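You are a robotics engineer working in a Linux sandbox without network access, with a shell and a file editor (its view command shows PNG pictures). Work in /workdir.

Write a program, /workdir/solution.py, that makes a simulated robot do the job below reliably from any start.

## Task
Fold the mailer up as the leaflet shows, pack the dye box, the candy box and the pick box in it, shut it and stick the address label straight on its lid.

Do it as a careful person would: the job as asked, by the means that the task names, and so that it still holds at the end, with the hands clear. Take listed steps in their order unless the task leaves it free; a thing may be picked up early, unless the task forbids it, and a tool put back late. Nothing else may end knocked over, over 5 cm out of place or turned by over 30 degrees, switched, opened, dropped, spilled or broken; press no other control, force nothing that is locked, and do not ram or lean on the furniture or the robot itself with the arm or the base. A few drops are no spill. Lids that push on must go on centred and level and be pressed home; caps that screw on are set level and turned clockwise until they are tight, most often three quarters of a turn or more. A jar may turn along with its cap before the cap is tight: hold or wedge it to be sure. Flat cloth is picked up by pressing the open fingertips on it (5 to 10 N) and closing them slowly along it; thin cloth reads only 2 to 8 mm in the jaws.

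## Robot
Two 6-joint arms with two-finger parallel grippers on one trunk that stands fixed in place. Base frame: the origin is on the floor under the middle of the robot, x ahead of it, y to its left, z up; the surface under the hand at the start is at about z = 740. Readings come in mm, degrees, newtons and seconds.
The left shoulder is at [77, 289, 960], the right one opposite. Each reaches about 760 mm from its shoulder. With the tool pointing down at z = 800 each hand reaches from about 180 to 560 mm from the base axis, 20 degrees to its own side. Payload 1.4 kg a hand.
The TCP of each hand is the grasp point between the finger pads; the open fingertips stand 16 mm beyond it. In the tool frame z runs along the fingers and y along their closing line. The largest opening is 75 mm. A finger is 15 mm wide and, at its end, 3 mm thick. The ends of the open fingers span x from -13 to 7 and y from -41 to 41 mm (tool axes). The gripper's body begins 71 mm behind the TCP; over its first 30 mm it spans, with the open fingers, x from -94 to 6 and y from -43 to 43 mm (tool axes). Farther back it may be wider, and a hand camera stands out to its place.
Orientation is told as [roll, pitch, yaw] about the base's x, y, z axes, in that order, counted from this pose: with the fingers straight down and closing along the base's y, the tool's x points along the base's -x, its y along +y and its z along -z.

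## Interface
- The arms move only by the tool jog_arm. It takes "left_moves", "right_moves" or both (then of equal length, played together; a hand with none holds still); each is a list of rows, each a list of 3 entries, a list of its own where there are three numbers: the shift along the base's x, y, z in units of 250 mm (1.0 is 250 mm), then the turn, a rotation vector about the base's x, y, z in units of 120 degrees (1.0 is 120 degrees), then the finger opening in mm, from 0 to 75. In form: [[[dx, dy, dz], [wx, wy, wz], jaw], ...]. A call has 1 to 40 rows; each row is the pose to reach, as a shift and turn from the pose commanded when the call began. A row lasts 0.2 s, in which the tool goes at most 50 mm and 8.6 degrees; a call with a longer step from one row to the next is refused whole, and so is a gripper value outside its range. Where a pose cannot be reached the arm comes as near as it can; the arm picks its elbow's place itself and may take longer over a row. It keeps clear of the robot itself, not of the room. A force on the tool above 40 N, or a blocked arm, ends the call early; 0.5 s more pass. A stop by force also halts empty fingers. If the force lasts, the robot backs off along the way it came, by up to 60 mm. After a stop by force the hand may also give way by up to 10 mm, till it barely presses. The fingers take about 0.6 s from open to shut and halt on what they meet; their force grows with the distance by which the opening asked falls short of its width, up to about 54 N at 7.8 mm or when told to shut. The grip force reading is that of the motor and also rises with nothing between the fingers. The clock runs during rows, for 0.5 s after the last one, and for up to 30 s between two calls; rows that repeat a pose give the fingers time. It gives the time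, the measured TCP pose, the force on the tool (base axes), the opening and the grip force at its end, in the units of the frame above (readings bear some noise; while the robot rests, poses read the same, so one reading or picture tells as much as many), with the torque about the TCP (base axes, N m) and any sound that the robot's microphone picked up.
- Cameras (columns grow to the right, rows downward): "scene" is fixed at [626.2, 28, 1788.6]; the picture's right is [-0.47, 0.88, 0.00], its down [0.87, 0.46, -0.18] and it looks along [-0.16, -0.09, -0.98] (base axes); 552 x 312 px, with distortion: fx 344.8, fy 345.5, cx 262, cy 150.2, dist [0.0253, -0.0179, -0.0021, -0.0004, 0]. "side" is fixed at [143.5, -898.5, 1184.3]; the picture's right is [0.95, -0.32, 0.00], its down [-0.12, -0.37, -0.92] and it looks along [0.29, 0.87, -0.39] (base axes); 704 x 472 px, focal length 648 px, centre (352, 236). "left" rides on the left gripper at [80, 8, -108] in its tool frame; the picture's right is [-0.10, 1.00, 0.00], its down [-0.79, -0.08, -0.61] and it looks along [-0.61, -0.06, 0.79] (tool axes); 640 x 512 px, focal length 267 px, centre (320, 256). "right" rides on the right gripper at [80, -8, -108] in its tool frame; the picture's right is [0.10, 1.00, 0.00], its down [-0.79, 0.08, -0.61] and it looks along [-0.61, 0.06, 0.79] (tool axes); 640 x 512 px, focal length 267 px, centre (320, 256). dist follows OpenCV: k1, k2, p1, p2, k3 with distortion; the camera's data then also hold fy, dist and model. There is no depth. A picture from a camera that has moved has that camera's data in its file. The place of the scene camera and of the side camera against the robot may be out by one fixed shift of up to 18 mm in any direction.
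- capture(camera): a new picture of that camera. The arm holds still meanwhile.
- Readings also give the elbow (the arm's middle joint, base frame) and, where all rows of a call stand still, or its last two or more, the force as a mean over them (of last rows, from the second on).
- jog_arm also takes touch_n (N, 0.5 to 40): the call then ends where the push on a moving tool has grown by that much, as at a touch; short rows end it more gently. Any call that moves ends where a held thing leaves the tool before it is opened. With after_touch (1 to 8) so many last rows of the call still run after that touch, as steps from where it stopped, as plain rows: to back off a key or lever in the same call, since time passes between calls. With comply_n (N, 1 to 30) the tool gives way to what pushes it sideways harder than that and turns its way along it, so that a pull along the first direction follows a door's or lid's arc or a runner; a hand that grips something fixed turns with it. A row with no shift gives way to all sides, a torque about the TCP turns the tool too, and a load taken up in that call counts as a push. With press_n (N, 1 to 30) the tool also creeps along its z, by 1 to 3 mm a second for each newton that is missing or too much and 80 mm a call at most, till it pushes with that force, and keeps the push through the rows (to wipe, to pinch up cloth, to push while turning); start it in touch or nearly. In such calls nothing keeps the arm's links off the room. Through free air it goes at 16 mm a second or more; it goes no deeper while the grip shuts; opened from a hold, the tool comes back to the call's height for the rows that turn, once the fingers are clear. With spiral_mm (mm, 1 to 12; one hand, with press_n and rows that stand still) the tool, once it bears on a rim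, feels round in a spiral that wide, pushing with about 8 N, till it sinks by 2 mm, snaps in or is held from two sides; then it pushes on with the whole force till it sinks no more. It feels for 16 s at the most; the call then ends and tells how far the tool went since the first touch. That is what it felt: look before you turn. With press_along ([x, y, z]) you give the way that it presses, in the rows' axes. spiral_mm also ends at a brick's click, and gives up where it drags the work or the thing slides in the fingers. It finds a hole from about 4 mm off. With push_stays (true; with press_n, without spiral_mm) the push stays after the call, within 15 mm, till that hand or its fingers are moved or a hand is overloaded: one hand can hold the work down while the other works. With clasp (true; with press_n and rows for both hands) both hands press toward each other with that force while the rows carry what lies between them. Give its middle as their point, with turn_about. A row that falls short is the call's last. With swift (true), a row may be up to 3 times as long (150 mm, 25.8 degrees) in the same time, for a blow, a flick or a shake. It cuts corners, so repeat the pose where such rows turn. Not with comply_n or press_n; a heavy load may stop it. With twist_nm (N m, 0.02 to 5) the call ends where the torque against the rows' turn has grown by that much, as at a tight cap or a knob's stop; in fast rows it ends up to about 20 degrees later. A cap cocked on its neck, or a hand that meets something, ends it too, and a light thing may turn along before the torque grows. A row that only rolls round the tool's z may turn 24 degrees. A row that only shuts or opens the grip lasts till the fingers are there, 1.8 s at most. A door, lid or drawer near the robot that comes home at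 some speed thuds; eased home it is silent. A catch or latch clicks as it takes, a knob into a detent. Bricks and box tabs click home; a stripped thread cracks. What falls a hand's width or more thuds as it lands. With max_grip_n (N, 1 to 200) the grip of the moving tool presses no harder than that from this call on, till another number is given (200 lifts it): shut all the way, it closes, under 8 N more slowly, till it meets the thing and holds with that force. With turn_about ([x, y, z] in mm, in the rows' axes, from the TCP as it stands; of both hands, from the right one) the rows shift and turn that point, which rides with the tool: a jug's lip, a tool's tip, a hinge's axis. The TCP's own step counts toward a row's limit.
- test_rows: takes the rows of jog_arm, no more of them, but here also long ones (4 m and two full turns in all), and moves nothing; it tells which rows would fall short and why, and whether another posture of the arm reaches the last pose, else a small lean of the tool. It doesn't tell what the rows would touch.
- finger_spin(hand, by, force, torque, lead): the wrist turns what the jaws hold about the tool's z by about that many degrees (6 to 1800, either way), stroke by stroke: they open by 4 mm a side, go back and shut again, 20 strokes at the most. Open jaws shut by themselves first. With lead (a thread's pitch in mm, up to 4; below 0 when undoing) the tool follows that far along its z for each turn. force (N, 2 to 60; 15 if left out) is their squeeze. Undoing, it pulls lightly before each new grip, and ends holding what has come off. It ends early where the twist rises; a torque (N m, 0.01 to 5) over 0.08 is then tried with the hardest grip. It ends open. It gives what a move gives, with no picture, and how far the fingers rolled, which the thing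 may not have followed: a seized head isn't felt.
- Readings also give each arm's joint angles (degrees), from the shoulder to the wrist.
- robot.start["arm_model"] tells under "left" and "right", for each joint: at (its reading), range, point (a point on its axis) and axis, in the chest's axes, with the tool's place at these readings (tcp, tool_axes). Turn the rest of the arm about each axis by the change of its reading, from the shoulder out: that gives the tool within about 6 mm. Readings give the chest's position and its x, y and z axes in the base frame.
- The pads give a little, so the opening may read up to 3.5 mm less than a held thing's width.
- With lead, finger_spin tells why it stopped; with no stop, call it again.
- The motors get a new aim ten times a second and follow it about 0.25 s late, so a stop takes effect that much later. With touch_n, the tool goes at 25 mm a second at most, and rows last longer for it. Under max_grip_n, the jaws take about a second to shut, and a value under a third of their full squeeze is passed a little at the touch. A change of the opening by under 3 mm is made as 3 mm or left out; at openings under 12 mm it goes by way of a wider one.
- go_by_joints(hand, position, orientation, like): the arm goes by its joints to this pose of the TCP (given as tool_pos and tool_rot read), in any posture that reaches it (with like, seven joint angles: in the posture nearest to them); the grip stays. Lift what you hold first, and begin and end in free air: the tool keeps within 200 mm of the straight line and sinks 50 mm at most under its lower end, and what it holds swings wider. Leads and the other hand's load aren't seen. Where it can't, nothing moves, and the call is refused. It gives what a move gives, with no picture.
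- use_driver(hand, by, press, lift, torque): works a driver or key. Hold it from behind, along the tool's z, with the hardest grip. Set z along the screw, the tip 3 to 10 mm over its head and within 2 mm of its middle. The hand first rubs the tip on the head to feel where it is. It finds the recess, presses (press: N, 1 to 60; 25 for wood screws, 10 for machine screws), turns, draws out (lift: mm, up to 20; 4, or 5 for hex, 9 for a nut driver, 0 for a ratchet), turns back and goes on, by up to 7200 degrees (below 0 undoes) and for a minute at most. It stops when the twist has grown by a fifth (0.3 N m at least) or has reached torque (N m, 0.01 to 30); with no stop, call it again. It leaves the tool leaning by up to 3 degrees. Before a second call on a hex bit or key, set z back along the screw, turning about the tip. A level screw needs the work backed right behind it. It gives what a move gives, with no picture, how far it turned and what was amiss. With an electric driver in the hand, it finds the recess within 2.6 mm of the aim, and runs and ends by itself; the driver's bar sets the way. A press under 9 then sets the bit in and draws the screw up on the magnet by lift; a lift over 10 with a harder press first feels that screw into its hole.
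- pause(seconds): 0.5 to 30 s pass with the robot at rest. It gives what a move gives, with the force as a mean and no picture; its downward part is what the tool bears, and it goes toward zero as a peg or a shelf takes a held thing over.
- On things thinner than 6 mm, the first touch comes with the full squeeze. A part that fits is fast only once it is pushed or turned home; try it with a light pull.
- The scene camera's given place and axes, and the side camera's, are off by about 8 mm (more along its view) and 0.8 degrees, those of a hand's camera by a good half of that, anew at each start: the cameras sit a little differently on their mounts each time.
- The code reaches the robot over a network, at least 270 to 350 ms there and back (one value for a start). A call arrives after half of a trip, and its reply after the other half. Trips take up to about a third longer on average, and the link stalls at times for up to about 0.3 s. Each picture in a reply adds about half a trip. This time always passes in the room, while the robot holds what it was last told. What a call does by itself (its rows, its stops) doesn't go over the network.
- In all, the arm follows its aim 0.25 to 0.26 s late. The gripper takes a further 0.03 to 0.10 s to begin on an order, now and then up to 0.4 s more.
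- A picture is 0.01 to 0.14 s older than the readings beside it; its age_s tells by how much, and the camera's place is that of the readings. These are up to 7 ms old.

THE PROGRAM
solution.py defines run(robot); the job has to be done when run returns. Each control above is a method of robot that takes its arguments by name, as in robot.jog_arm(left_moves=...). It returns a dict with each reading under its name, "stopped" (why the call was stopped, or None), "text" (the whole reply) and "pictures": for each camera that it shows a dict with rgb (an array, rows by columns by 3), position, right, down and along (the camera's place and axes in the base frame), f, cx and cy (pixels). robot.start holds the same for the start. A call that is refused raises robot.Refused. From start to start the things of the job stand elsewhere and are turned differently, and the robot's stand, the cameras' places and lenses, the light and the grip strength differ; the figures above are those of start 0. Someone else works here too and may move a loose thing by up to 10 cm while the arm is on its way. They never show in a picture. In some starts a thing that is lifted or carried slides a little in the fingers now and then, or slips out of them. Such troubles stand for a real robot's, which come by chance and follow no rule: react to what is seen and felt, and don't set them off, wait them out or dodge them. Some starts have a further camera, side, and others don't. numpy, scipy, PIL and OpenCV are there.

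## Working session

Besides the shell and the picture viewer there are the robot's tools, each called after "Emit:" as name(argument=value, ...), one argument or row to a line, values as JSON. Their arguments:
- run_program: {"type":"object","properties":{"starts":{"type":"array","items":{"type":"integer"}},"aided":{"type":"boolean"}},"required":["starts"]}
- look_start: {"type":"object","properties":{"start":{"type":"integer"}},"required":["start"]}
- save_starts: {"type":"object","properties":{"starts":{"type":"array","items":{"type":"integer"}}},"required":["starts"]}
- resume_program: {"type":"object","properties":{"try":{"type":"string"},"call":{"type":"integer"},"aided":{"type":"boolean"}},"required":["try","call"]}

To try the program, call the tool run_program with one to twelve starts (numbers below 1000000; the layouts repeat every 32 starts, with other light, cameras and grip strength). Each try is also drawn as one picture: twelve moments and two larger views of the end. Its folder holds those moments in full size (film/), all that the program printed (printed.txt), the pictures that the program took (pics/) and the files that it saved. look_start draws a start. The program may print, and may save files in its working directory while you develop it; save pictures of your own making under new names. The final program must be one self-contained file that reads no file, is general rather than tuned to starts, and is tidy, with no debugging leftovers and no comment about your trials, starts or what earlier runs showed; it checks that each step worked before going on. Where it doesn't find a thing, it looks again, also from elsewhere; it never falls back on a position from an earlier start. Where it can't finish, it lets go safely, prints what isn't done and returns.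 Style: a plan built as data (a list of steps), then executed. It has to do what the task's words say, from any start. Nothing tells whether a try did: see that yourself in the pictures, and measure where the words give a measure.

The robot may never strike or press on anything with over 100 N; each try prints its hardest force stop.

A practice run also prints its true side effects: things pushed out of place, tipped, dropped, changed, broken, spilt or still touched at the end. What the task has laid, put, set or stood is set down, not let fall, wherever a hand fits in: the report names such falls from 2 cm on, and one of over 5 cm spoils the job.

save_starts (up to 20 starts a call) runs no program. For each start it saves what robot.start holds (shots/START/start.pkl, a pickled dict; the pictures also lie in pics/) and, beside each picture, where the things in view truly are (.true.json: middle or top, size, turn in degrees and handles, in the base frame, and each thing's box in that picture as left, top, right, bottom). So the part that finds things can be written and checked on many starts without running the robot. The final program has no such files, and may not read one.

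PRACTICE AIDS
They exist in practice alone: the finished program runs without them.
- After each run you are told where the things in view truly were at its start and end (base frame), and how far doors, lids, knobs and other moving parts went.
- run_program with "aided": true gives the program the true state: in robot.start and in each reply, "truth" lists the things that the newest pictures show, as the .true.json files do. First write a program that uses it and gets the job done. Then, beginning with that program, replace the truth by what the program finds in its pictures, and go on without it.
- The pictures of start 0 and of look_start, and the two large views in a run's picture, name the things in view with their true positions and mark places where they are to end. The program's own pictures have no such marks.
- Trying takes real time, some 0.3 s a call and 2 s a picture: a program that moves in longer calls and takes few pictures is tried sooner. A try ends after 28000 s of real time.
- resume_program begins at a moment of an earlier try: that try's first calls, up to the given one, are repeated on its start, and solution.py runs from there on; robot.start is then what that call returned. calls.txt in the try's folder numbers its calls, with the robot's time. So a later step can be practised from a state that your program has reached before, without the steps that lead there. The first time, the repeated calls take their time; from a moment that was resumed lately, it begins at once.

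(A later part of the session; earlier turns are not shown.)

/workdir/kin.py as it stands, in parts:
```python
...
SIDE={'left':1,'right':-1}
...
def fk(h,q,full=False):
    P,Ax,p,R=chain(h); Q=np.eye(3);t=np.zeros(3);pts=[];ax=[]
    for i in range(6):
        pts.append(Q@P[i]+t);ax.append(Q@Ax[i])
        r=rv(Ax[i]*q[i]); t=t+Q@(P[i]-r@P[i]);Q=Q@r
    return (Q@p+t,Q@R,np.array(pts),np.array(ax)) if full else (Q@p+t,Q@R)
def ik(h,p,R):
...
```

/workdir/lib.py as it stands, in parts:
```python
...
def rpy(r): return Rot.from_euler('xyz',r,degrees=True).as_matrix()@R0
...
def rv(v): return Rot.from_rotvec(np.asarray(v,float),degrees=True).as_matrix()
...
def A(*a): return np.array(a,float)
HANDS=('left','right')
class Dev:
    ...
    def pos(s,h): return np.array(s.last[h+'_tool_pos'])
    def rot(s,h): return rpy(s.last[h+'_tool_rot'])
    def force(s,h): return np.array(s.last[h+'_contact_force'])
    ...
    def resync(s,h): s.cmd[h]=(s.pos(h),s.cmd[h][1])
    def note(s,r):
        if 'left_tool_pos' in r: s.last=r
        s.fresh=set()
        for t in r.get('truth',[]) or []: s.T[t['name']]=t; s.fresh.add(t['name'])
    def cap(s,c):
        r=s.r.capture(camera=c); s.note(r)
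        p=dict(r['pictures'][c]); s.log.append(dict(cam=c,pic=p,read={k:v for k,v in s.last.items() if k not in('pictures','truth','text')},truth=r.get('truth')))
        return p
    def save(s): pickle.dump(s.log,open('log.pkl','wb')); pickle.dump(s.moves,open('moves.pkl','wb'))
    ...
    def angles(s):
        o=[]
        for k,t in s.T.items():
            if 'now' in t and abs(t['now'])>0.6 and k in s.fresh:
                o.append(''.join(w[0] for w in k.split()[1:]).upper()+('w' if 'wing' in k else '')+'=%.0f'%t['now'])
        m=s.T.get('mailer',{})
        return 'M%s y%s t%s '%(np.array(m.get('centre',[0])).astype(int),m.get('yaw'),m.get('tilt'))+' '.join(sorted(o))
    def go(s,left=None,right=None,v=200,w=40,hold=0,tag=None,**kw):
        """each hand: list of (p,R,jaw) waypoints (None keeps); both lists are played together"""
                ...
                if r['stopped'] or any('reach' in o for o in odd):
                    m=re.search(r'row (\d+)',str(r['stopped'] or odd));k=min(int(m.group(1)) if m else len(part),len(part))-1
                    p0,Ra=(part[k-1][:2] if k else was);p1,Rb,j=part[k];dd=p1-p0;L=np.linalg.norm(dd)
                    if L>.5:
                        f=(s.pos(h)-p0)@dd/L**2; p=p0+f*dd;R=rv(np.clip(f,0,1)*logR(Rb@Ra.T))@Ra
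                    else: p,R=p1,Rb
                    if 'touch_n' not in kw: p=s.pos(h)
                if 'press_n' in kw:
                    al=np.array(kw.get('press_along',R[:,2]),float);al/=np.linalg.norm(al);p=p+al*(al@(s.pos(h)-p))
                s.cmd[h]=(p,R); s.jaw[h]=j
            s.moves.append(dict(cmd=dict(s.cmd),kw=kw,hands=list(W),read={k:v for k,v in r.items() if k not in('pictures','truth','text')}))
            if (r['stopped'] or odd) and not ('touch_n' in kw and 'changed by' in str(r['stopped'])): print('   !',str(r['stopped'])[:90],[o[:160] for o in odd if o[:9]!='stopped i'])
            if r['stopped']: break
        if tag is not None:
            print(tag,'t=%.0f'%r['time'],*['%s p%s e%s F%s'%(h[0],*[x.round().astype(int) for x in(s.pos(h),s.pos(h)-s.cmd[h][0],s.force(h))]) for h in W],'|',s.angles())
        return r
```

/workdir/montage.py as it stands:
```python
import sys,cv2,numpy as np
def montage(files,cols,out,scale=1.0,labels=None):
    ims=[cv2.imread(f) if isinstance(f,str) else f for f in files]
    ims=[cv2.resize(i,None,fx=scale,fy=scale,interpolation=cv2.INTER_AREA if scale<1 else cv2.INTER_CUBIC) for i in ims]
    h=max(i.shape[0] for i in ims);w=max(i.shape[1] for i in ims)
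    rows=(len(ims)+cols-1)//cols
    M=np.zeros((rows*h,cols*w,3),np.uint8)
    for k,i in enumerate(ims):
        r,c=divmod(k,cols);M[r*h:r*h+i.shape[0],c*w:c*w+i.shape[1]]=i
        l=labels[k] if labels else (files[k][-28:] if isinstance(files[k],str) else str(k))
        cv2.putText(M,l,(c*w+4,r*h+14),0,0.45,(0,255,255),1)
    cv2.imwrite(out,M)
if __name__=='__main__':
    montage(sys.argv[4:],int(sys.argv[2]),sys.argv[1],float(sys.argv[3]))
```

```bash
cd /workdir; python3 - <<'E'
from kin import *
import glob
M=pickle.load(open(sorted(glob.glob('runs/*/id.pkl'))[-1],'rb'))
X=[];Y=[];h='right'
for m in M:
    rd=m['read'];t=np.array(rd[h+'_tool_pos']);R=rpy(rd[h+'_tool_rot']);q=ik(h,t,R);qc=ik(h,*m['cmd'][h])
    p,R,P,Ax=fk(h,q,True);F=np.array(rd[h+'_contact_force']);T=np.array(rd[h+'_ft_torque'])
    X.append(q-qc);Y.append([a@(np.cross(p-o,F)/1000+T) for a,o in zip(Ax,P)])
np.set_printoptions(precision=2)
for x,y,m in list(zip(X,Y,M))[:22]: print(x,np.array(y),m['read'][h+'_contact_force'])
X=np.radians(X);Y=np.array(Y)
print([round(float(np.polyfit(X[:,i],Y[:,i],1)[0]),1) for i in range(6)],[round(float(np.corrcoef(X[:,i],Y[:,i])[0,1]),2) for i in range(6)])
E
```

```text
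[ 0.07 -0.39 -0.35  1.6  -0.28  0.27] [-0.22 -0.39 -0.17  0.09  0.04 -0.05] [0.2, -0.6, 1.2]
[-0.11 -0.1  -0.2   0.32 -0.45  0.19] [ 0.4  -0.51  0.16  0.44 -0.15 -0.01] [-1.6, 0.3, 2.2]
[-0.12 -0.19 -0.17  0.52 -0.4   0.28] [ 0.17 -1.73 -0.99  0.05 -0.16  0.07] [0.4, 0.8, 4.5]
[-0.14 -0.43 -0.38  1.05 -0.44  0.26] [-0.37 -3.25 -1.36  0.5   0.03 -0.04] [-0.1, -1.1, 9.3]
[-0.09 -0.79 -0.49  1.66 -0.39  0.31] [-0.13 -5.55 -2.3   0.83 -0.2   0.02] [-0.9, -0.7, 15.8]
[-0.05 -0.72 -0.35  2.53 -0.65  0.44] [-0.01 -4.61 -1.37  1.21 -0.23 -0.01] [-2.4, -1.1, 14.1]
[-0.26 -0.78 -0.68  0.82 -0.7  -0.16] [-1.09 -7.7  -4.93 -0.35  0.02  0.02] [5.2, -0.5, 19.0]
[-0.28 -0.72 -0.6   2.38  0.4  -0.78] [-1.2  -5.47 -2.08  1.02  0.27 -0.17] [-0.1, -3.6, 15.9]
[ 0.07 -0.84 -0.5   1.02 -1.72  0.78] [ 0.28 -6.42 -4.15 -0.37 -0.46  0.13] [3.2, 2.4, 15.6]
[-0.16 -0.92 -0.29  1.4  -1.07 -0.16] [-0.59 -4.54 -1.68  0.84 -0.03 -0.06] [-0.9, -2.1, 13.3]
[-0.11  0.34  0.04 -0.25 -0.71 -0.21] [-0.24  0.33 -0.01 -0.22  0.09 -0.05] [0.8, -0.4, -1.3]
[-0.11  0.29 -0.27  0.79  0.   -1.51] [ 0.33 -0.02 -0.87 -0.65 -0.19  0.09] [2.8, 1.6, -1.7]
[-0.08 -0.18 -0.08  0.36 -0.   -0.48] [ 0.13 -0.41 -0.3   0.01 -0.16 -0.05] [0.2, 0.3, 1.7]
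[ 0.06 -0.16 -0.04  0.3  -0.   -0.34] [ 0.04 -0.05  0.38  0.32 -0.01 -0.08] [-1.2, -0.2, 1.3]
[-0.02 -0.15 -0.21  0.66 -0.   -0.42] [-0.08 -1.03  0.08  0.47 -0.06 -0.09] [-2.1, -0.7, 5.7]
[-0.14 -0.73 -0.4   1.72 -0.41 -0.44] [-0.54 -4.43 -1.65  0.69 -0.25 -0.15] [-2.6, -2.6, 20.0]
[-0.15 -0.82 -0.2   2.72 -0.43 -0.36] [-0.47 -4.   -1.05  1.   -0.27 -0.17] [-3.5, -2.4, 19.0]
[-0.09 -0.75 -0.47  0.62 -0.39 -0.39] [-1.14 -4.82 -3.14 -0.27  0.05  0.01] [1.1, -4.2, 18.7]
[-0.42 -1.11 -0.18  1.73  1.08 -0.81] [-2.39 -5.32 -2.17  0.66  0.5  -0.12] [-2.4, -9.4, 23.5]
[ 0.16 -0.72 -0.16  1.36 -1.7   0.75] [-0.32 -3.36 -2.2  -0.16 -0.36  0.13] [0.9, -0.7, 12.9]
[-0.14 -0.75 -0.36  1.61 -0.51 -0.54] [-1.21 -4.39 -1.86  0.5   0.07 -0.07] [-1.9, -4.8, 19.2]
[ 0.03  0.1   0.44 -0.54 -0.3  -0.37] [-0.03  0.48  0.17 -0.15  0.07  0.  ] [0.5, -0.1, -2.4]
[215.0, 319.1, 200.4, 18.0, 13.7, 3.0] [0.73, 0.89, 0.69, 0.47, 0.7, 0.41]
```

```bash
cd /workdir; cat >> kin.py <<'E'
KP=A(320,320,320,36,15,12)
OFF28={'left':A(-0.15,1.14,-1.06,0.82,0.91,0.31),'right':A(-0.41,1.,-0.91,1.01,0.31,0.78)}
def to_cmd(h,p,R,off):
    q=ik(h,p,R)
    if q is None: print('unreachable',h,p);return p,R
    return fk(h,q-off)
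def to_true(h,p,R,off): return fk(h,ik(h,p,R)+off)
E
python3 - <<'E'
from kin import *
for h in HANDS: print(to_true(h,A(400,130*SIDE[h],760),rpy([0,0,0]),OFF28[h])[0])
s=open('lib.py').read()
s=s.replace("p=p+al*(al@(s.pos(h)-p))","p=p+al*(al@(s.pos(h)-p)+(.5 if abs(al[2])>.8 else 2)*max(0,-al@s.force(h)))")
open('lib.py','w').write(s)
E
cat > solution.py <<'E'
import sys; sys.path.insert(0,'/workdir')
from kin import *
def run(robot):
    d=Dev(robot)
    def P(u,v,z):
        c,Q=d.M(); c[2]=740; return c+Q@A(u,v,z)
    def D(u,v,z): return P(u,v,z)-P(0,0,0)
    Rl=rpy([0,0,-70])
    def tip(u,v,z,R,o=(0,0,16),j=0):
        h='left' if R is Rl else 'right'
        return (*to_cmd(h,P(u,v,z)-R@A(*o),R,OFF28[h]),j)
    def where(o): p,R=to_true('right',d.pos('right'),d.rot('right'),OFF28['right']);return (p+R@A(*o)-P(0,0,0))@d.M()[1]
    Rr=rv([0,-8,0])@rpy([0,0,89]);o=(0,20,16);j=40
    d.go(right=tip(80,-140,100,Rr,o,j));d.go(left=tip(-90,35,100,Rl))
    d.go(left=tip(-90,35,20,Rl),hold=2)
    d.go(left=tip(-90,35,-10,Rl),touch_n=4);d.go(left=(None,),hold=8,press_n=14,push_stays=True)
    d.go(right=tip(80,-135,14,Rr,o,j),hold=2)
    d.go(right=tip(80,-135,-15,Rr,o,j),touch_n=4,tag='touch');print(where(o));d.cap('side')
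    p=d.cmd['right'][0]
    d.go(right=(p+D(0,18,0),),v=10,press_n=1.5,press_along=[0,0,-1],tag='slid');print(where(o));d.cap('right')
    def arc(a,r,back=0): a=np.radians(a);return tip(80,-59-r*np.cos(a),1+r*np.sin(a),Rr,o,j)
    d.go(right=[arc(a,59) for a in (5,10,20,30)],v=20,tag='30')
    d.go(right=[arc(a,63) for a in (40,50)],v=20,tag='50');d.cap('side')
    d.go(right=tip(80,-140,50,Rr,o,j),v=50,tag='rel')
    d.go(right=tip(80,-140,80,Rr,o,0),v=50,tag='rel')
    Rs=rv([0,-15,0])@rpy([0,0,89])
    d.go(right=tip(80,-145,10,Rs),v=80)
    for v,z in((-110,12),(-90,25),(-70,45),(-55,50),(-40,50),(-25,45),(-12,35),(0,25)):
        d.go(right=tip(80,v,z,Rs),v=40,hold=2);a=d.angles();F=d.force('right')
        d.go(right=tip(80,min(v-40,-105) if v<-50 else -95,z,Rs),v=60,hold=3);print(v,z,F,a[20:],'->',d.angles()[20:])
    d.go(right=tip(80,-130,60,Rs));d.cap('side');d.cap('scene')
    for i in range(3):
        d.note(robot.pause(seconds=15));print(d.angles(),d.force('left'))
    d.save()
E
```

```text
[401.2 133.2 756.3]
[ 400.  -133.3  757. ]
```

Emit:
run_program(
  starts=[28],
  aided=true,
)

```text
start 28: the program ran to its end; ended at 123 s after 38 calls; force stops 0; side effects: pk box is still touched; picture: runs/015_start28/film.png
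truly, at the start (base frame, mm): mailer middle [398.0, -48.0, 741.0], turned -91.0 degrees; dye box middle [297.0, 176.0, 748.0], turned -103.0 degrees; mailer inside top [402.0, -48.0, 743.0], turned -91.0 degrees; candy box middle [419.0, 259.0, 748.0], turned -114.0 degrees; pick box middle [312.0, -389.0, 748.0], turned 175.0 degrees; address label middle [557.0, -285.0, 815.0], turned -121.0 degrees; mailer left front ear middle [308.0, 79.0, 741.0], turned to -0.0 degrees (shut 90.0, open 0.0); mailer right front ear middle [303.0, -173.0, 741.0], turned to -0.0 degrees (shut 90.0, open 0.0); mailer right outer wall middle [396.0, -187.0, 741.0], turned to -0.0 degrees (shut 90.0, open 0.0); mailer right wall top middle [395.0, -225.0, 741.0], turned to 0.0 degrees (shut 90.0, open 0.0); mailer left wall top middle [401.0, 128.0, 741.0], turned to 0.0 degrees (shut 90.0, open 0.0); mailer left outer wall middle [400.0, 90.0, 741.0], turned to -0.0 degrees (shut 90.0, open 0.0); mailer right inner wall middle [395.0, -263.0, 741.0], turned to 0.0 degrees (shut 90.0, open 0.0); mailer left inner wall middle [402.0, 166.0, 741.0], turned to 0.0 degrees (shut 90.0, open 0.0); mailer right back ear middle [489.0, -176.0, 741.0], turned to 0.0 degrees (shut 90.0, open 0.0); mailer front wall middle [304.0, -47.0, 741.0], turned to 0.0 degrees (shut 90.0, open 0.0)
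truly, at the end (base frame, mm): mailer middle [398.0, -48.0, 741.0], turned -91.0 degrees; dye box middle [297.0, 176.0, 748.0], turned -103.0 degrees; mailer inside top [402.0, -48.0, 743.0], turned -91.0 degrees; candy box middle [419.0, 259.0, 748.0], turned -114.0 degrees; pick box middle [312.0, -389.0, 748.0], turned 175.0 degrees; address label middle [557.0, -285.0, 815.0], turned -121.0 degrees; mailer left outer wall middle [400.0, 90.0, 742.0], turned to 0.0 degrees (shut 90.0, open 0.0); mailer left back ear middle [493.0, 77.0, 742.0], turned to 0.0 degrees (shut 90.0, open 0.0); mailer right front ear middle [304.0, -174.0, 742.0], turned to -0.0 degrees (shut 90.0, open 0.0); mailer left wall top middle [401.0, 128.0, 742.0], turned to -0.0 degrees (shut 90.0, open 0.0); mailer back wall middle [493.0, -50.0, 741.0], turned to 0.0 degrees (shut 90.0, open 0.0); mailer front wall middle [305.0, -47.0, 742.0], turned to 1.0 degrees (shut 90.0, open 0.0); mailer left inner wall middle [401.0, 166.0, 742.0], turned to -0.0 degrees (shut 90.0, open 0.0); mailer left front ear middle [307.0, 79.0, 742.0], turned to -0.0 degrees (shut 90.0, open 0.0); mailer left lid wing middle [586.0, 67.0, 741.0], turned to 0.0 degrees (shut 90.0, open 0.0); mailer right outer wall middle [397.0, -187.0, 742.0], turned to -0.0 degrees (shut 90.0, open 0.0)
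truly, parts that move: mailer left front ear turns from 90 (shut) to 0 (open) degrees: -0 at the start, -0 to -0 on the way, -0 at the end; mailer right front ear turns from 90 (shut) to 0 (open) degrees: -0 at the start, -0 to -0 on the way, -0 at the end; mailer right outer wall turns from 90 (shut) to 0 (open) degrees: -0 at the start, -0 to -0 on the way, -0 at the end; mailer right wall top turns from 90 (shut) to 0 (open) degrees: 0 at the start, 0 to 0 on the way, -0 at the end; mailer left wall top turns from 90 (shut) to 0 (open) degrees: 0 at the start, 0 to 0 on the way, -0 at the end; mailer left outer wall turns from 90 (shut) to 0 (open) degrees: -0 at the start, -0 to -0 on the way, 0 at the end; mailer right inner wall turns from 90 (shut) to 0 (open) degrees: 0 at the start, 0 to 0 on the way, 0 at the end; mailer left inner wall turns from 90 (shut) to 0 (open) degrees: 0 at the start, 0 to 0 on the way, -0 at the end
touch t=16 r p[ 276 -125  762] e[-3 -2  0] F[-2 -1  0] | M[398 -48 741] y-91.0 t0 
[  81.4 -138.     1.4]
slid t=19 r p[ 287 -126  760] e[-10  -2   2] F[-6  0  4] | M[398 -48 741] y-91.0 t0 
[  82.2 -127.7    0.5]
30 t=23 r p[ 301 -123  791] e[-3  1  0] F[ 0  1 -3] | M[399 -49 741] y-91.0 t0 FW=1
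50 t=25 r p[ 312 -124  809] e[-2  1 -1] F[ 0  0 -3] | M[399 -49 741] y-91.0 t0 FW=1
rel t=27 r p[ 272 -125  810] e[-3 -1  0] F[ 2  2 -1] | M[399 -49 741] y-91.0 t0 FW=1
rel t=28 r p[ 274 -122  839] e[0 2 0] F[ 1  1 -2] | M[399 -49 741] y-91.0 t0 FW=1
-110 12 [-1.8 -1.7  1.4] 0 t0 FW=1 -> 0 t0 FW=1
-90 25 [-2.7 -2.9  0.1] 0 t0 FW=1 -> 0 t0 FW=1
-70 45 [-2.6 -1.8 -0.6] 0 t0 FW=1 -> 0 t0 FW=1
-55 50 [-3.6 -2.7  0.8] 0 t0 FW=1 -> 0 t0 FW=1
-40 50 [-2.4 -1.8 -0.3] 0 t0 FW=1 -> 0 t0 FW=1
-25 45 [-2.6 -1.7  0.9] 0 t0 FW=1 -> 0 t0 FW=1
   ! None ['right hand out of reach, approached as far as the arm can: row 11 (row 11: the arm would meet the other arm; short by 6.0 mm and 0.0 degrees)']
-12 35 [-3.2 -2.2  0.9] 0 t0 FW=1 -> 0 t0 FW=1
   ! None ['right hand out of reach, approached as far as the arm can: row 11 (row 11: the arm would meet the other arm; short by 8.0 mm and 0.0 degrees)']
0 25 [-3.5 -1.8  0.8] 0 t0 FW=1 -> 0 t0 FW=1
M[398 -48 741] y-91.0 t0 FW=1 [ 0.  -1.4 15.6]
M[398 -48 741] y-91.0 t0 FW=1 [ 0.2 -0.7 16.2]
M[398 -48 741] y-91.0 t0 FW=1 [ 0.2 -0.9 15.8]
```

```bash
cd /workdir; python3 - <<'E'
import cv2,glob
from montage import montage
f=sorted(glob.glob('runs/015*/pics/0[01][1-9]_*png'));print(f)
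a=cv2.imread([x for x in f if 'right' in x][0])[130:330,200:460]
s=[cv2.imread(x) for x in f if 'side' in x]
montage([cv2.resize(a,None,fx=3,fy=3,interpolation=cv2.INTER_CUBIC),s[0]],2,'v/m.png')
E
```

```text
['runs/015_start28/pics/013_right.png', 'runs/015_start28/pics/017_side.png']
```

View /workdir/v/m.png

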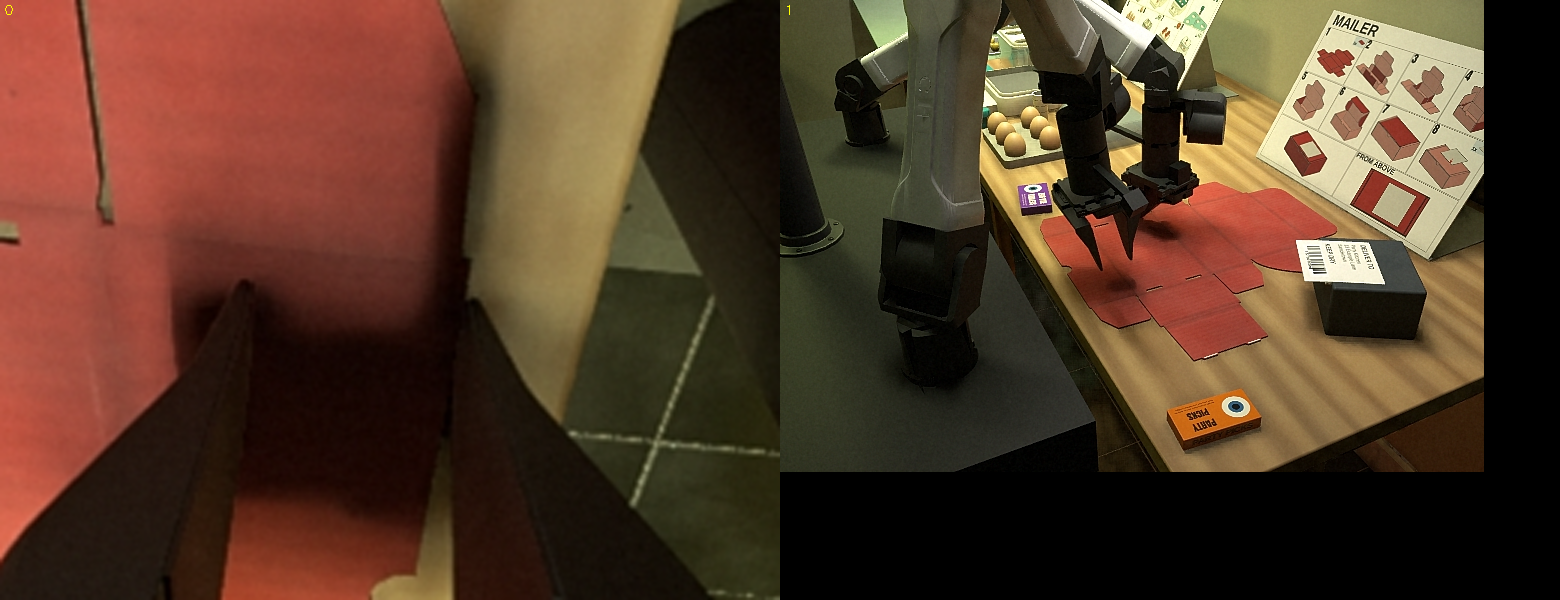

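```bash
cd /workdir; python3 - <<'E'
s=open('solution.py').read()
s=s[:s.index("    d.go(right=tip(80,-135,14")]+'''    d.cap('side')
    for f in (5,9,14):
        d.go(right=tip(80,-135,14,Rr,o,j),hold=3);d.resync('right')
        d.go(right=tip(80,-134,-15,Rr,o,j),touch_n=4)
        p=d.cmd['right'][0]
        d.go(right=(p+D(0,10,0),),v=10,press_n=1.5,press_along=[0,0,-1])
        al=D(0,1,0).tolist()
        d.go(right=(None,),hold=10,press_n=f,press_along=al);out=[]
        for k in range(7):
            d.go(right=(d.cmd['right'][0]+D(0,0,2+k),),v=10,press_n=f,press_along=al)
            w=where(o);F=d.force('right');a=d.T['mailer front wall']['now'];out.append('v%.0f z%.0f F%.0f,%.0f a%.0f'%(w[1],w[2],F[0],F[2],a))
            if w[2]>9 and a<3: break
        print(f,' | '.join(out))
        d.go(right=tip(80,-140,40,Rr,o,j),v=50,tag='rel')
    d.save()
'''
open('solution.py','w').write(s)
E
```

```text
(no output)
```

Emit:
run_program(
  starts=[28],
  aided=true,
)

```text
start 28: the program ran to its end; ended at 62 s after 36 calls; force stops 0; side effects: pk box is still touched; picture: runs/016_start28/film.png
truly, at the start (base frame, mm): mailer middle [398.0, -48.0, 741.0], turned -91.0 degrees; dye box middle [297.0, 176.0, 748.0], turned -103.0 degrees; mailer inside top [402.0, -48.0, 743.0], turned -91.0 degrees; candy box middle [419.0, 259.0, 748.0], turned -114.0 degrees; pick box middle [312.0, -389.0, 748.0], turned 175.0 degrees; address label middle [557.0, -285.0, 815.0], turned -121.0 degrees; mailer left front ear middle [308.0, 79.0, 741.0], turned to -0.0 degrees (shut 90.0, open 0.0); mailer right front ear middle [303.0, -173.0, 741.0], turned to -0.0 degrees (shut 90.0, open 0.0); mailer right outer wall middle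 [396.0, -187.0, 741.0], turned to -0.0 degrees (shut 90.0, open 0.0); mailer right wall top middle [395.0, -225.0, 741.0], turned to 0.0 degrees (shut 90.0, open 0.0); mailer left wall top middle [401.0, 128.0, 741.0], turned to 0.0 degrees (shut 90.0, open 0.0); mailer left outer wall middle [400.0, 90.0, 741.0], turned to -0.0 degrees (shut 90.0, open 0.0); mailer right inner wall middle [395.0, -263.0, 741.0], turned to 0.0 degrees (shut 90.0, open 0.0); mailer left inner wall middle [402.0, 166.0, 741.0], turned to 0.0 degrees (shut 90.0, open 0.0); mailer right back ear middle [489.0, -176.0, 741.0], turned to 0.0 degrees (shut 90.0, open 0.0); mailer front wall middle [304.0, -47.0, 741.0], turned to 0.0 degrees (shut 90.0, open 0.0)
truly, at the end (base frame, mm): mailer middle [427.0, -55.0, 741.0], turned -76.0 degrees; dye box middle [288.0, 175.0, 748.0], turned -102.0 degrees; mailer inside top [431.0, -54.0, 743.0], turned -76.0 degrees; candy box middle [419.0, 259.0, 748.0], turned -114.0 degrees; pick box middle [312.0, -389.0, 748.0], turned 175.0 degrees; address label middle [557.0, -285.0, 815.0], turned -121.0 degrees; mailer left outer wall middle [393.0, 79.0, 742.0], turned to 0.0 degrees (shut 90.0, open 0.0); mailer left back ear middle [486.0, 91.0, 742.0], turned to 0.0 degrees (shut 90.0, open 0.0); mailer right front ear middle [369.0, -200.0, 742.0], turned to 0.0 degrees (shut 90.0, open 0.0); mailer left wall top middle [384.0, 117.0, 742.0], turned to -0.0 degrees (shut 90.0, open 0.0); mailer front wall middle [337.0, -78.0, 742.0], turned to -0.0 degrees (shut 90.0, open 0.0); mailer back wall middle [519.0, -31.0, 741.0], turned to 0.0 degrees (shut 90.0, open 0.0); mailer left inner wall middle [374.0, 153.0, 742.0], turned to -0.0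 degrees (shut 90.0, open 0.0); mailer left front ear middle [306.0, 45.0, 742.0], turned to 0.0 degrees (shut 90.0, open 0.0); mailer right outer wall middle [462.0, -189.0, 742.0], turned to 0.0 degrees (shut 90.0, open 0.0); mailer left lid wing middle [579.0, 106.0, 742.0], turned to 0.0 degrees (shut 90.0, open 0.0)
truly, parts that move: mailer left front ear turns from 90 (shut) to 0 (open) degrees: -0 at the start, -0 to -0 on the way, 0 at the end; mailer right front ear turns from 90 (shut) to 0 (open) degrees: -0 at the start, -0 to -0 on the way, 0 at the end; mailer right outer wall turns from 90 (shut) to 0 (open) degrees: -0 at the start, -0 to -0 on the way, 0 at the end; mailer right wall top turns from 90 (shut) to 0 (open) degrees: 0 at the start, 0 to 0 on the way, -0 at the end; mailer left wall top turns from 90 (shut) to 0 (open) degrees: 0 at the start, 0 to 0 on the way, -0 at the end; mailer left outer wall turns from 90 (shut) to 0 (open) degrees: -0 at the start, -0 to 0.2 on the way, 0 at the end; mailer right inner wall turns from 90 (shut) to 0 (open) degrees: 0 at the start, 0 to 0 on the way, 0 at the end; mailer left inner wall turns from 90 (shut) to 0 (open) degrees: 0 at the start, 0 to 0 on the way, -0 at the end
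5 v-127 z1 F-5,1 a0 | v-128 z2 F-3,-3 a1 | v-121 z7 F-1,-2 a1 | v-108 z12 F-1,-1 a1
rel t=28 r p[ 280 -128  801] e[1 2 1] F[ 1  2 -1] | M[401 -50 741] y-89.0 t0 FW=1
9 v-127 z2 F-5,1 a0 | v-119 z5 F-1,0 a1 | v-107 z8 F-3,2 a1 | v-95 z13 F-3,0 a1
rel t=44 r p[ 291 -144  800] e[-5  0  0] F[ 2  2 -3] | M[410 -52 741] y-84.0 t0 FW=1
   ! None ["right hand out of reach, approached as far as the arm can: row 2 (row 2: the arm would meet the robot's body; short by 1.0 mm and 0.0 degrees)"]
   ! None ["right hand out of reach, approached as far as the arm can: row 1 (row 1: the arm would meet the robot's body; short by 2.0 mm and 0.0 degrees)"]
   ! None ["right hand out of reach, approached as far as the arm can: row 1 (row 1: the arm would meet the robot's body; short by 2.0 mm and 0.0 degrees)"]
   ! None ["right hand out of reach, approached as far as the arm can: row 1 (row 1: the arm would meet the robot's body; short by 2.0 mm and 0.0 degrees)"]
   ! None ["right hand out of reach, approached as far as the arm can: row 1 (row 1: the arm would meet the robot's body; short by 2.0 mm and 0.0 degrees)"]
   ! None ["right hand out of reach, approached as far as the arm can: row 1 (row 1: the arm would meet the robot's body; short by 2.0 mm and 0.0 degrees)"]
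14 v-127 z2 F-7,1 a0 | v-104 z4 F-3,1 a-0 | v-104 z4 F-3,2 a-0 | v-104 z4 F-2,1 a-0 | v-104 z4 F-3,1 a-0 | v-104 z4 F-3,1 a-0 | v-104 z4 F-2,1 a-0
rel t=62 r p[ 326 -163  798] e[-2  1 -3] F[ 2  3 -2] | M[427 -55 741] y-76.0 t0
```

```bash
cd /workdir; python3 - <<'E'
s=open('solution.py').read()
s=s.replace("tip(80,","tip(22,").replace("tip(-90,35","tip(22,45").replace("Rl=rpy([0,0,-70])","Rl=rv([0,-15,0])@rv([-15,0,0])@rpy([0,0,-90])").replace("(5,9,14)","(4,7,11)").replace("press_n=14,push","press_n=16,press_along=[0,0,-1],push")
s=s.replace("Rl=rv([0,-15,0])@rv([-15,0,0])@rpy([0,0,-90])","Rl=rv([-25,0,0])@rpy([0,0,-90])")
open('solution.py','w').write(s)
from kin import *
print(ik('left',A(443,-70,760),rv([-25,0,0])@rpy([0,0,-90])))
E
```

```text
[ 41.6  61.7  61.7  39.4  71.6 -45.6]
```

Emit:
run_program(
  starts=[28],
  aided=true,
)

```text
start 28: the program ran to its end; ended at 58 s after 39 calls; force stops 0; side effects: none; picture: runs/017_start28/film.png
truly, at the start (base frame, mm): mailer middle [398.0, -48.0, 741.0], turned -91.0 degrees; dye box middle [297.0, 176.0, 748.0], turned -103.0 degrees; mailer inside top [402.0, -48.0, 743.0], turned -91.0 degrees; candy box middle [419.0, 259.0, 748.0], turned -114.0 degrees; pick box middle [312.0, -389.0, 748.0], turned 175.0 degrees; address label middle [557.0, -285.0, 815.0], turned -121.0 degrees; mailer left front ear middle [308.0, 79.0, 741.0], turned to -0.0 degrees (shut 90.0, open 0.0); mailer right front ear middle [303.0, -173.0, 741.0], turned to -0.0 degrees (shut 90.0, open 0.0); mailer right outer wall middle [396.0, -187.0, 741.0], turned to -0.0 degrees (shut 90.0, open 0.0); mailer right wall top middle [395.0, -225.0, 741.0], turned to 0.0 degrees (shut 90.0,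 open 0.0); mailer left wall top middle [401.0, 128.0, 741.0], turned to 0.0 degrees (shut 90.0, open 0.0); mailer left outer wall middle [400.0, 90.0, 741.0], turned to -0.0 degrees (shut 90.0, open 0.0); mailer right inner wall middle [395.0, -263.0, 741.0], turned to 0.0 degrees (shut 90.0, open 0.0); mailer left inner wall middle [402.0, 166.0, 741.0], turned to 0.0 degrees (shut 90.0, open 0.0); mailer right back ear middle [489.0, -176.0, 741.0], turned to 0.0 degrees (shut 90.0, open 0.0); mailer front wall middle [304.0, -47.0, 741.0], turned to 0.0 degrees (shut 90.0, open 0.0)
truly, at the end (base frame, mm): mailer middle [437.0, -46.0, 742.0], turned -90.0 degrees; dye box middle [297.0, 176.0, 748.0], turned -103.0 degrees; mailer inside top [441.0, -46.0, 743.0], turned -90.0 degrees; candy box middle [419.0, 259.0, 748.0], turned -114.0 degrees; pick box middle [312.0, -389.0, 748.0], turned 175.0 degrees; address label middle [557.0, -285.0, 815.0], turned -121.0 degrees; mailer front wall middle [343.0, -45.0, 742.0], turned to -0.0 degrees (shut 90.0, open 0.0); mailer right front ear middle [343.0, -171.0, 742.0], turned to 0.0 degrees (shut 90.0, open 0.0); mailer left front ear middle [345.0, 81.0, 742.0], turned to 0.0 degrees (shut 90.0, open 0.0); mailer left outer wall middle [438.0, 93.0, 742.0], turned to 0.0 degrees (shut 90.0, open 0.0); mailer left wall top middle [438.0, 131.0, 742.0], turned to -0.0 degrees (shut 90.0, open 0.0); mailer back wall middle [531.0, -47.0, 741.0], turned to 0.0 degrees (shut 90.0, open 0.0); mailer right outer wall middle [435.0, -184.0, 742.0], turned to 0.0 degrees (shut 90.0, open 0.0); mailer left back ear middle [530.0, 80.0, 742.0], turned to 0.0 degrees (shut 90.0, open 0.0); mailer left inner wall middle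 [438.0, 169.0, 742.0], turned to -0.0 degrees (shut 90.0, open 0.0); mailer right wall top middle [435.0, -223.0, 742.0], turned to -0.0 degrees (shut 90.0, open 0.0)
truly, parts that move: mailer left front ear turns from 90 (shut) to 0 (open) degrees: -0 at the start, -0 to -0 on the way, 0 at the end; mailer right front ear turns from 90 (shut) to 0 (open) degrees: -0 at the start, -0 to -0 on the way, 0 at the end; mailer right outer wall turns from 90 (shut) to 0 (open) degrees: -0 at the start, -0 to -0 on the way, 0 at the end; mailer right wall top turns from 90 (shut) to 0 (open) degrees: 0 at the start, 0 to 0 on the way, -0 at the end; mailer left wall top turns from 90 (shut) to 0 (open) degrees: 0 at the start, 0 to 0 on the way, -0 at the end; mailer left outer wall turns from 90 (shut) to 0 (open) degrees: -0 at the start, -0 to -0 on the way, 0 at the end; mailer right inner wall turns from 90 (shut) to 0 (open) degrees: 0 at the start, 0 to 0 on the way, 0 at the end; mailer left inner wall turns from 90 (shut) to 0 (open) degrees: 0 at the start, 0 to 0 on the way, -0 at the end
rees)"]
   ! None ["right hand out of reach, approached as far as the arm can: row 1 (row 1: the arm would meet the robot's body; short by 2.0 mm and 0.0 degrees)"]
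   ! None ["right hand out of reach, approached as far as the arm can: row 1 (row 1: the arm would meet the robot's body; short by 2.0 mm and 0.0 degrees)"]
   ! None ["right hand out of reach, approached as far as the arm can: row 1 (row 1: the arm would meet the robot's body; short by 2.0 mm and 0.0 degrees)"]
   ! None ["right hand out of reach, approached as far as the arm can: row 1 (row 1: the arm would meet the robot's body; short by 2.0 mm and 0.0 degrees)"]
   ! None ["right hand out of reach, approached as far as the arm can: row 1 (row 1: the arm would meet the robot's body; short by 2.0 mm and 0.0 degrees)"]
7 v-129 z1 F-4,4 a-0 | v-129 z1 F-5,4 a-0 | v-129 z1 F-3,4 a-0 | v-129 z1 F-4,4 a-0 | v-129 z1 F-4,4 a-0 | v-129 z1 F-4,4 a-0 | v-129 z1 F-4,4 a-0
rel t=42 r p[308 -60 799] e[ 1  3 -2] F[ 2  2 -1] | M[433 -46 742] y-90.0 t0 
   ! None ["right hand out of reach, approached as far as the arm can: row 1 (row 1: the arm would meet the robot's body; short by 0.0 mm and 0.0 degrees)"]
   ! None ["right hand out of reach, approached as far as the arm can: row 1 (row 1: the arm would meet the robot's body; short by 2.0 mm and 0.0 degrees)"]
   ! None ["right hand out of reach, approached as far as the arm can: row 1 (row 1: the arm would meet the robot's body; short by 1.0 mm and 0.0 degrees)"]
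   ! None ["right hand out of reach, approached as far as the arm can: row 1 (row 1: the arm would meet the robot's body; short by 2.0 mm and 0.0 degrees)"]
   ! None ["right hand out of reach, approached as far as the arm can: row 1 (row 1: the arm would meet the robot's body; short by 2.0 mm and 0.0 degrees)"]
   ! None ["right hand out of reach, approached as far as the arm can: row 1 (row 1: the arm would meet the robot's body; short by 2.0 mm and 0.0 degrees)"]
   ! None ["right hand out of reach, approached as far as the arm can: row 1 (row 1: the arm would meet the robot's body; short by 2.0 mm and 0.0 degrees)"]
   ! None ["right hand out of reach, approached as far as the arm can: row 1 (row 1: the arm would meet the robot's body; short by 2.0 mm and 0.0 degrees)"]
11 v-129 z1 F-3,1 a-0 | v-129 z1 F-3,2 a-0 | v-129 z1 F-3,2 a-0 | v-129 z1 F-3,2 a-0 | v-129 z1 F-3,2 a-0 | v-129 z1 F-3,2 a-0 | v-129 z1 F-2,2 a-0
rel t=58 r p[313 -62 797] e[ 1  3 -3] F[ 2  2 -2] | M[437 -46 742] y-90.0 t0
```

```bash
cd /workdir; head -14 runs/017*/printed.txt | cut -c1-260; python3 - <<'E'
from kin import *
M=pickle.load(open('runs/017_start28/moves.pkl','rb'))
for m in M[3:16]: print(m['hands'],m['kw'],m['read']['left_tool_pos'],m['read']['left_contact_force'],m['read']['right_tool_pos'],m['read']['right_elbow'])
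E
python3 montage.py v/m.png 2 1 runs/017*/film/06*.png runs/017*/film/11*.png
```

```text
   ! None ['right hand out of reach, approached as far as the arm can: row 11 (row 11: the arm would meet the other arm; short by 6.0 mm and 3.0 degrees)']
   ! None ['left hand out of reach, approached as far as the arm can: row 1 (row 1: the arm would meet the other arm; short by 19.0 mm and 8.0 degrees)']
   ! None ['left hand out of reach, approached as far as the arm can: row 8 (row 8: the arm would meet the other arm; short by 6.0 mm and 2.0 degrees)']
   ! None ['left hand out of reach, approached as far as the arm can: row 1 (row 1: the arm would meet the other arm; short by 25.0 mm and 7.0 degrees)']
   ! None ["left hand out of reach, approached as far as the arm can: row 1 (row 1: the arm would meet the robot's body; short by 0.0 mm and 0.0 degrees)"]
4 v-129 z2 F-2,2 a-0 | v-127 z5 F-2,-0 a-0 | v-121 z8 F-2,-1 a-0 | v-113 z14 F-2,1 a-0
rel t=25 r p[292 -62 798] e[-2  2 -3] F[ 2  2 -2] | M[418 -47 742] y-91.0 t0 
   ! None ["right hand out of reach, approached as far as the arm can: row 9 (row 9: the arm would meet the robot's body; short by 0.0 mm and 0.0 degrees)"]
   ! None ["right hand out of reach, approached as far as the arm can: row 1 (row 1: the arm would meet the robot's body; short by 2.0 mm and 0.0 degrees)"]
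   ! None ["right hand out of reach, approached as far as the arm can: row 1 (row 1: the arm would meet the robot's body; short by 1.0 mm and 0.0 degrees)"]
   ! None ["right hand out of reach, approached as far as the arm can: row 1 (row 1: the arm would meet the robot's body; short by 2.0 mm and 0.0 degrees)"]
   ! None ["right hand out of reach, approached as far as the arm can: row 1 (row 1: the arm would meet the robot's body; short by 2.0 mm and 0.0 degrees)"]
   ! None ["right hand out of reach, approached as far as the arm can: row 1 (row 1: the arm would meet the robot's body; short by 2.0 mm and 0.0 degrees)"]
   ! None ["right hand out of reach, approached as far as the arm can: row 1 (row 1: the arm would meet the robot's body; short by 2.0 mm and 0.0 degrees)"]
['left'] {'touch_n': 4} [396.5, -2.6, 843.3] [-3.5, 4.1, 0.5] [280.3, -79.2, 870.8] [119.9, -224.0, 1212.2]
['left'] {'press_n': 16, 'press_along': [0, 0, -1], 'push_stays': True} [396.7, -2.8, 842.0] [-5.1, 4.0, 0.5] [280.3, -79.3, 870.7] [119.9, -224.0, 1212.2]
['right'] {} [397.5, -3.7, 828.4] [0.7, 1.1, 2.1] [282.0, -65.0, 777.1] [147.9, -179.0, 1190.0]
['right'] {'touch_n': 4} [397.4, -3.7, 828.2] [-0.9, -0.1, 1.4] [281.0, -66.7, 762.6] [152.9, -171.0, 1185.0]
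['right'] {'press_n': 1.5, 'press_along': [0, 0, -1]} [397.3, -3.7, 828.0] [-1.0, 0.9, 0.3] [287.5, -65.7, 762.4] [157.0, -170.9, 1183.0]
['right'] {'press_n': 4, 'press_along': [0.9998476951564044, -0.017452406437286072, 0.0]} [397.2, -3.7, 828.0] [-0.4, 0.0, 1.0] [298.0, -65.9, 762.0] [162.9, -170.0, 1180.2]
['right'] {'press_n': 4, 'press_along': [0.9998476951564044, -0.017452406437286072, 0.0]} [397.1, -3.7, 827.9] [-0.7, 1.4, 1.2] [300.0, -65.0, 762.8] [162.9, -170.0, 1180.2]
['right'] {'press_n': 4, 'press_along': [0.9998476951564044, -0.017452406437286072, 0.0]} [397.1, -3.7, 827.8] [-0.5, 0.6, 0.3] [307.4, -63.4, 766.1] [163.8, -172.1, 1180.1]
['right'] {'press_n': 4, 'press_along': [0.9998476951564044, -0.017452406437286072, 0.0]} [397.0, -3.7, 827.7] [-0.1, 1.6, -0.1] [312.8, -63.9, 769.3] [165.9, -173.1, 1179.9]
['right'] {'press_n': 4, 'press_along': [0.9998476951564044, -0.017452406437286072, 0.0]} [397.0, -3.7, 827.6] [-1.7, 0.1, 1.7] [321.1, -63.6, 775.0] [168.0, -175.1, 1179.8]
['right'] {} [397.0, -3.7, 827.6] [-0.9, 1.3, 1.5] [291.8, -61.9, 797.8] [145.0, -187.0, 1194.0]
['right'] {} [396.9, -3.7, 827.5] [-0.5, 1.1, 1.8] [294.0, -62.4, 776.7] [154.2, -176.0, 1186.9]
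['right'] {'touch_n': 4} [396.9, -3.6, 827.3] [-0.9, 0.8, 1.0] [295.7, -64.1, 762.7] [159.9, -170.0, 1181.0]
```

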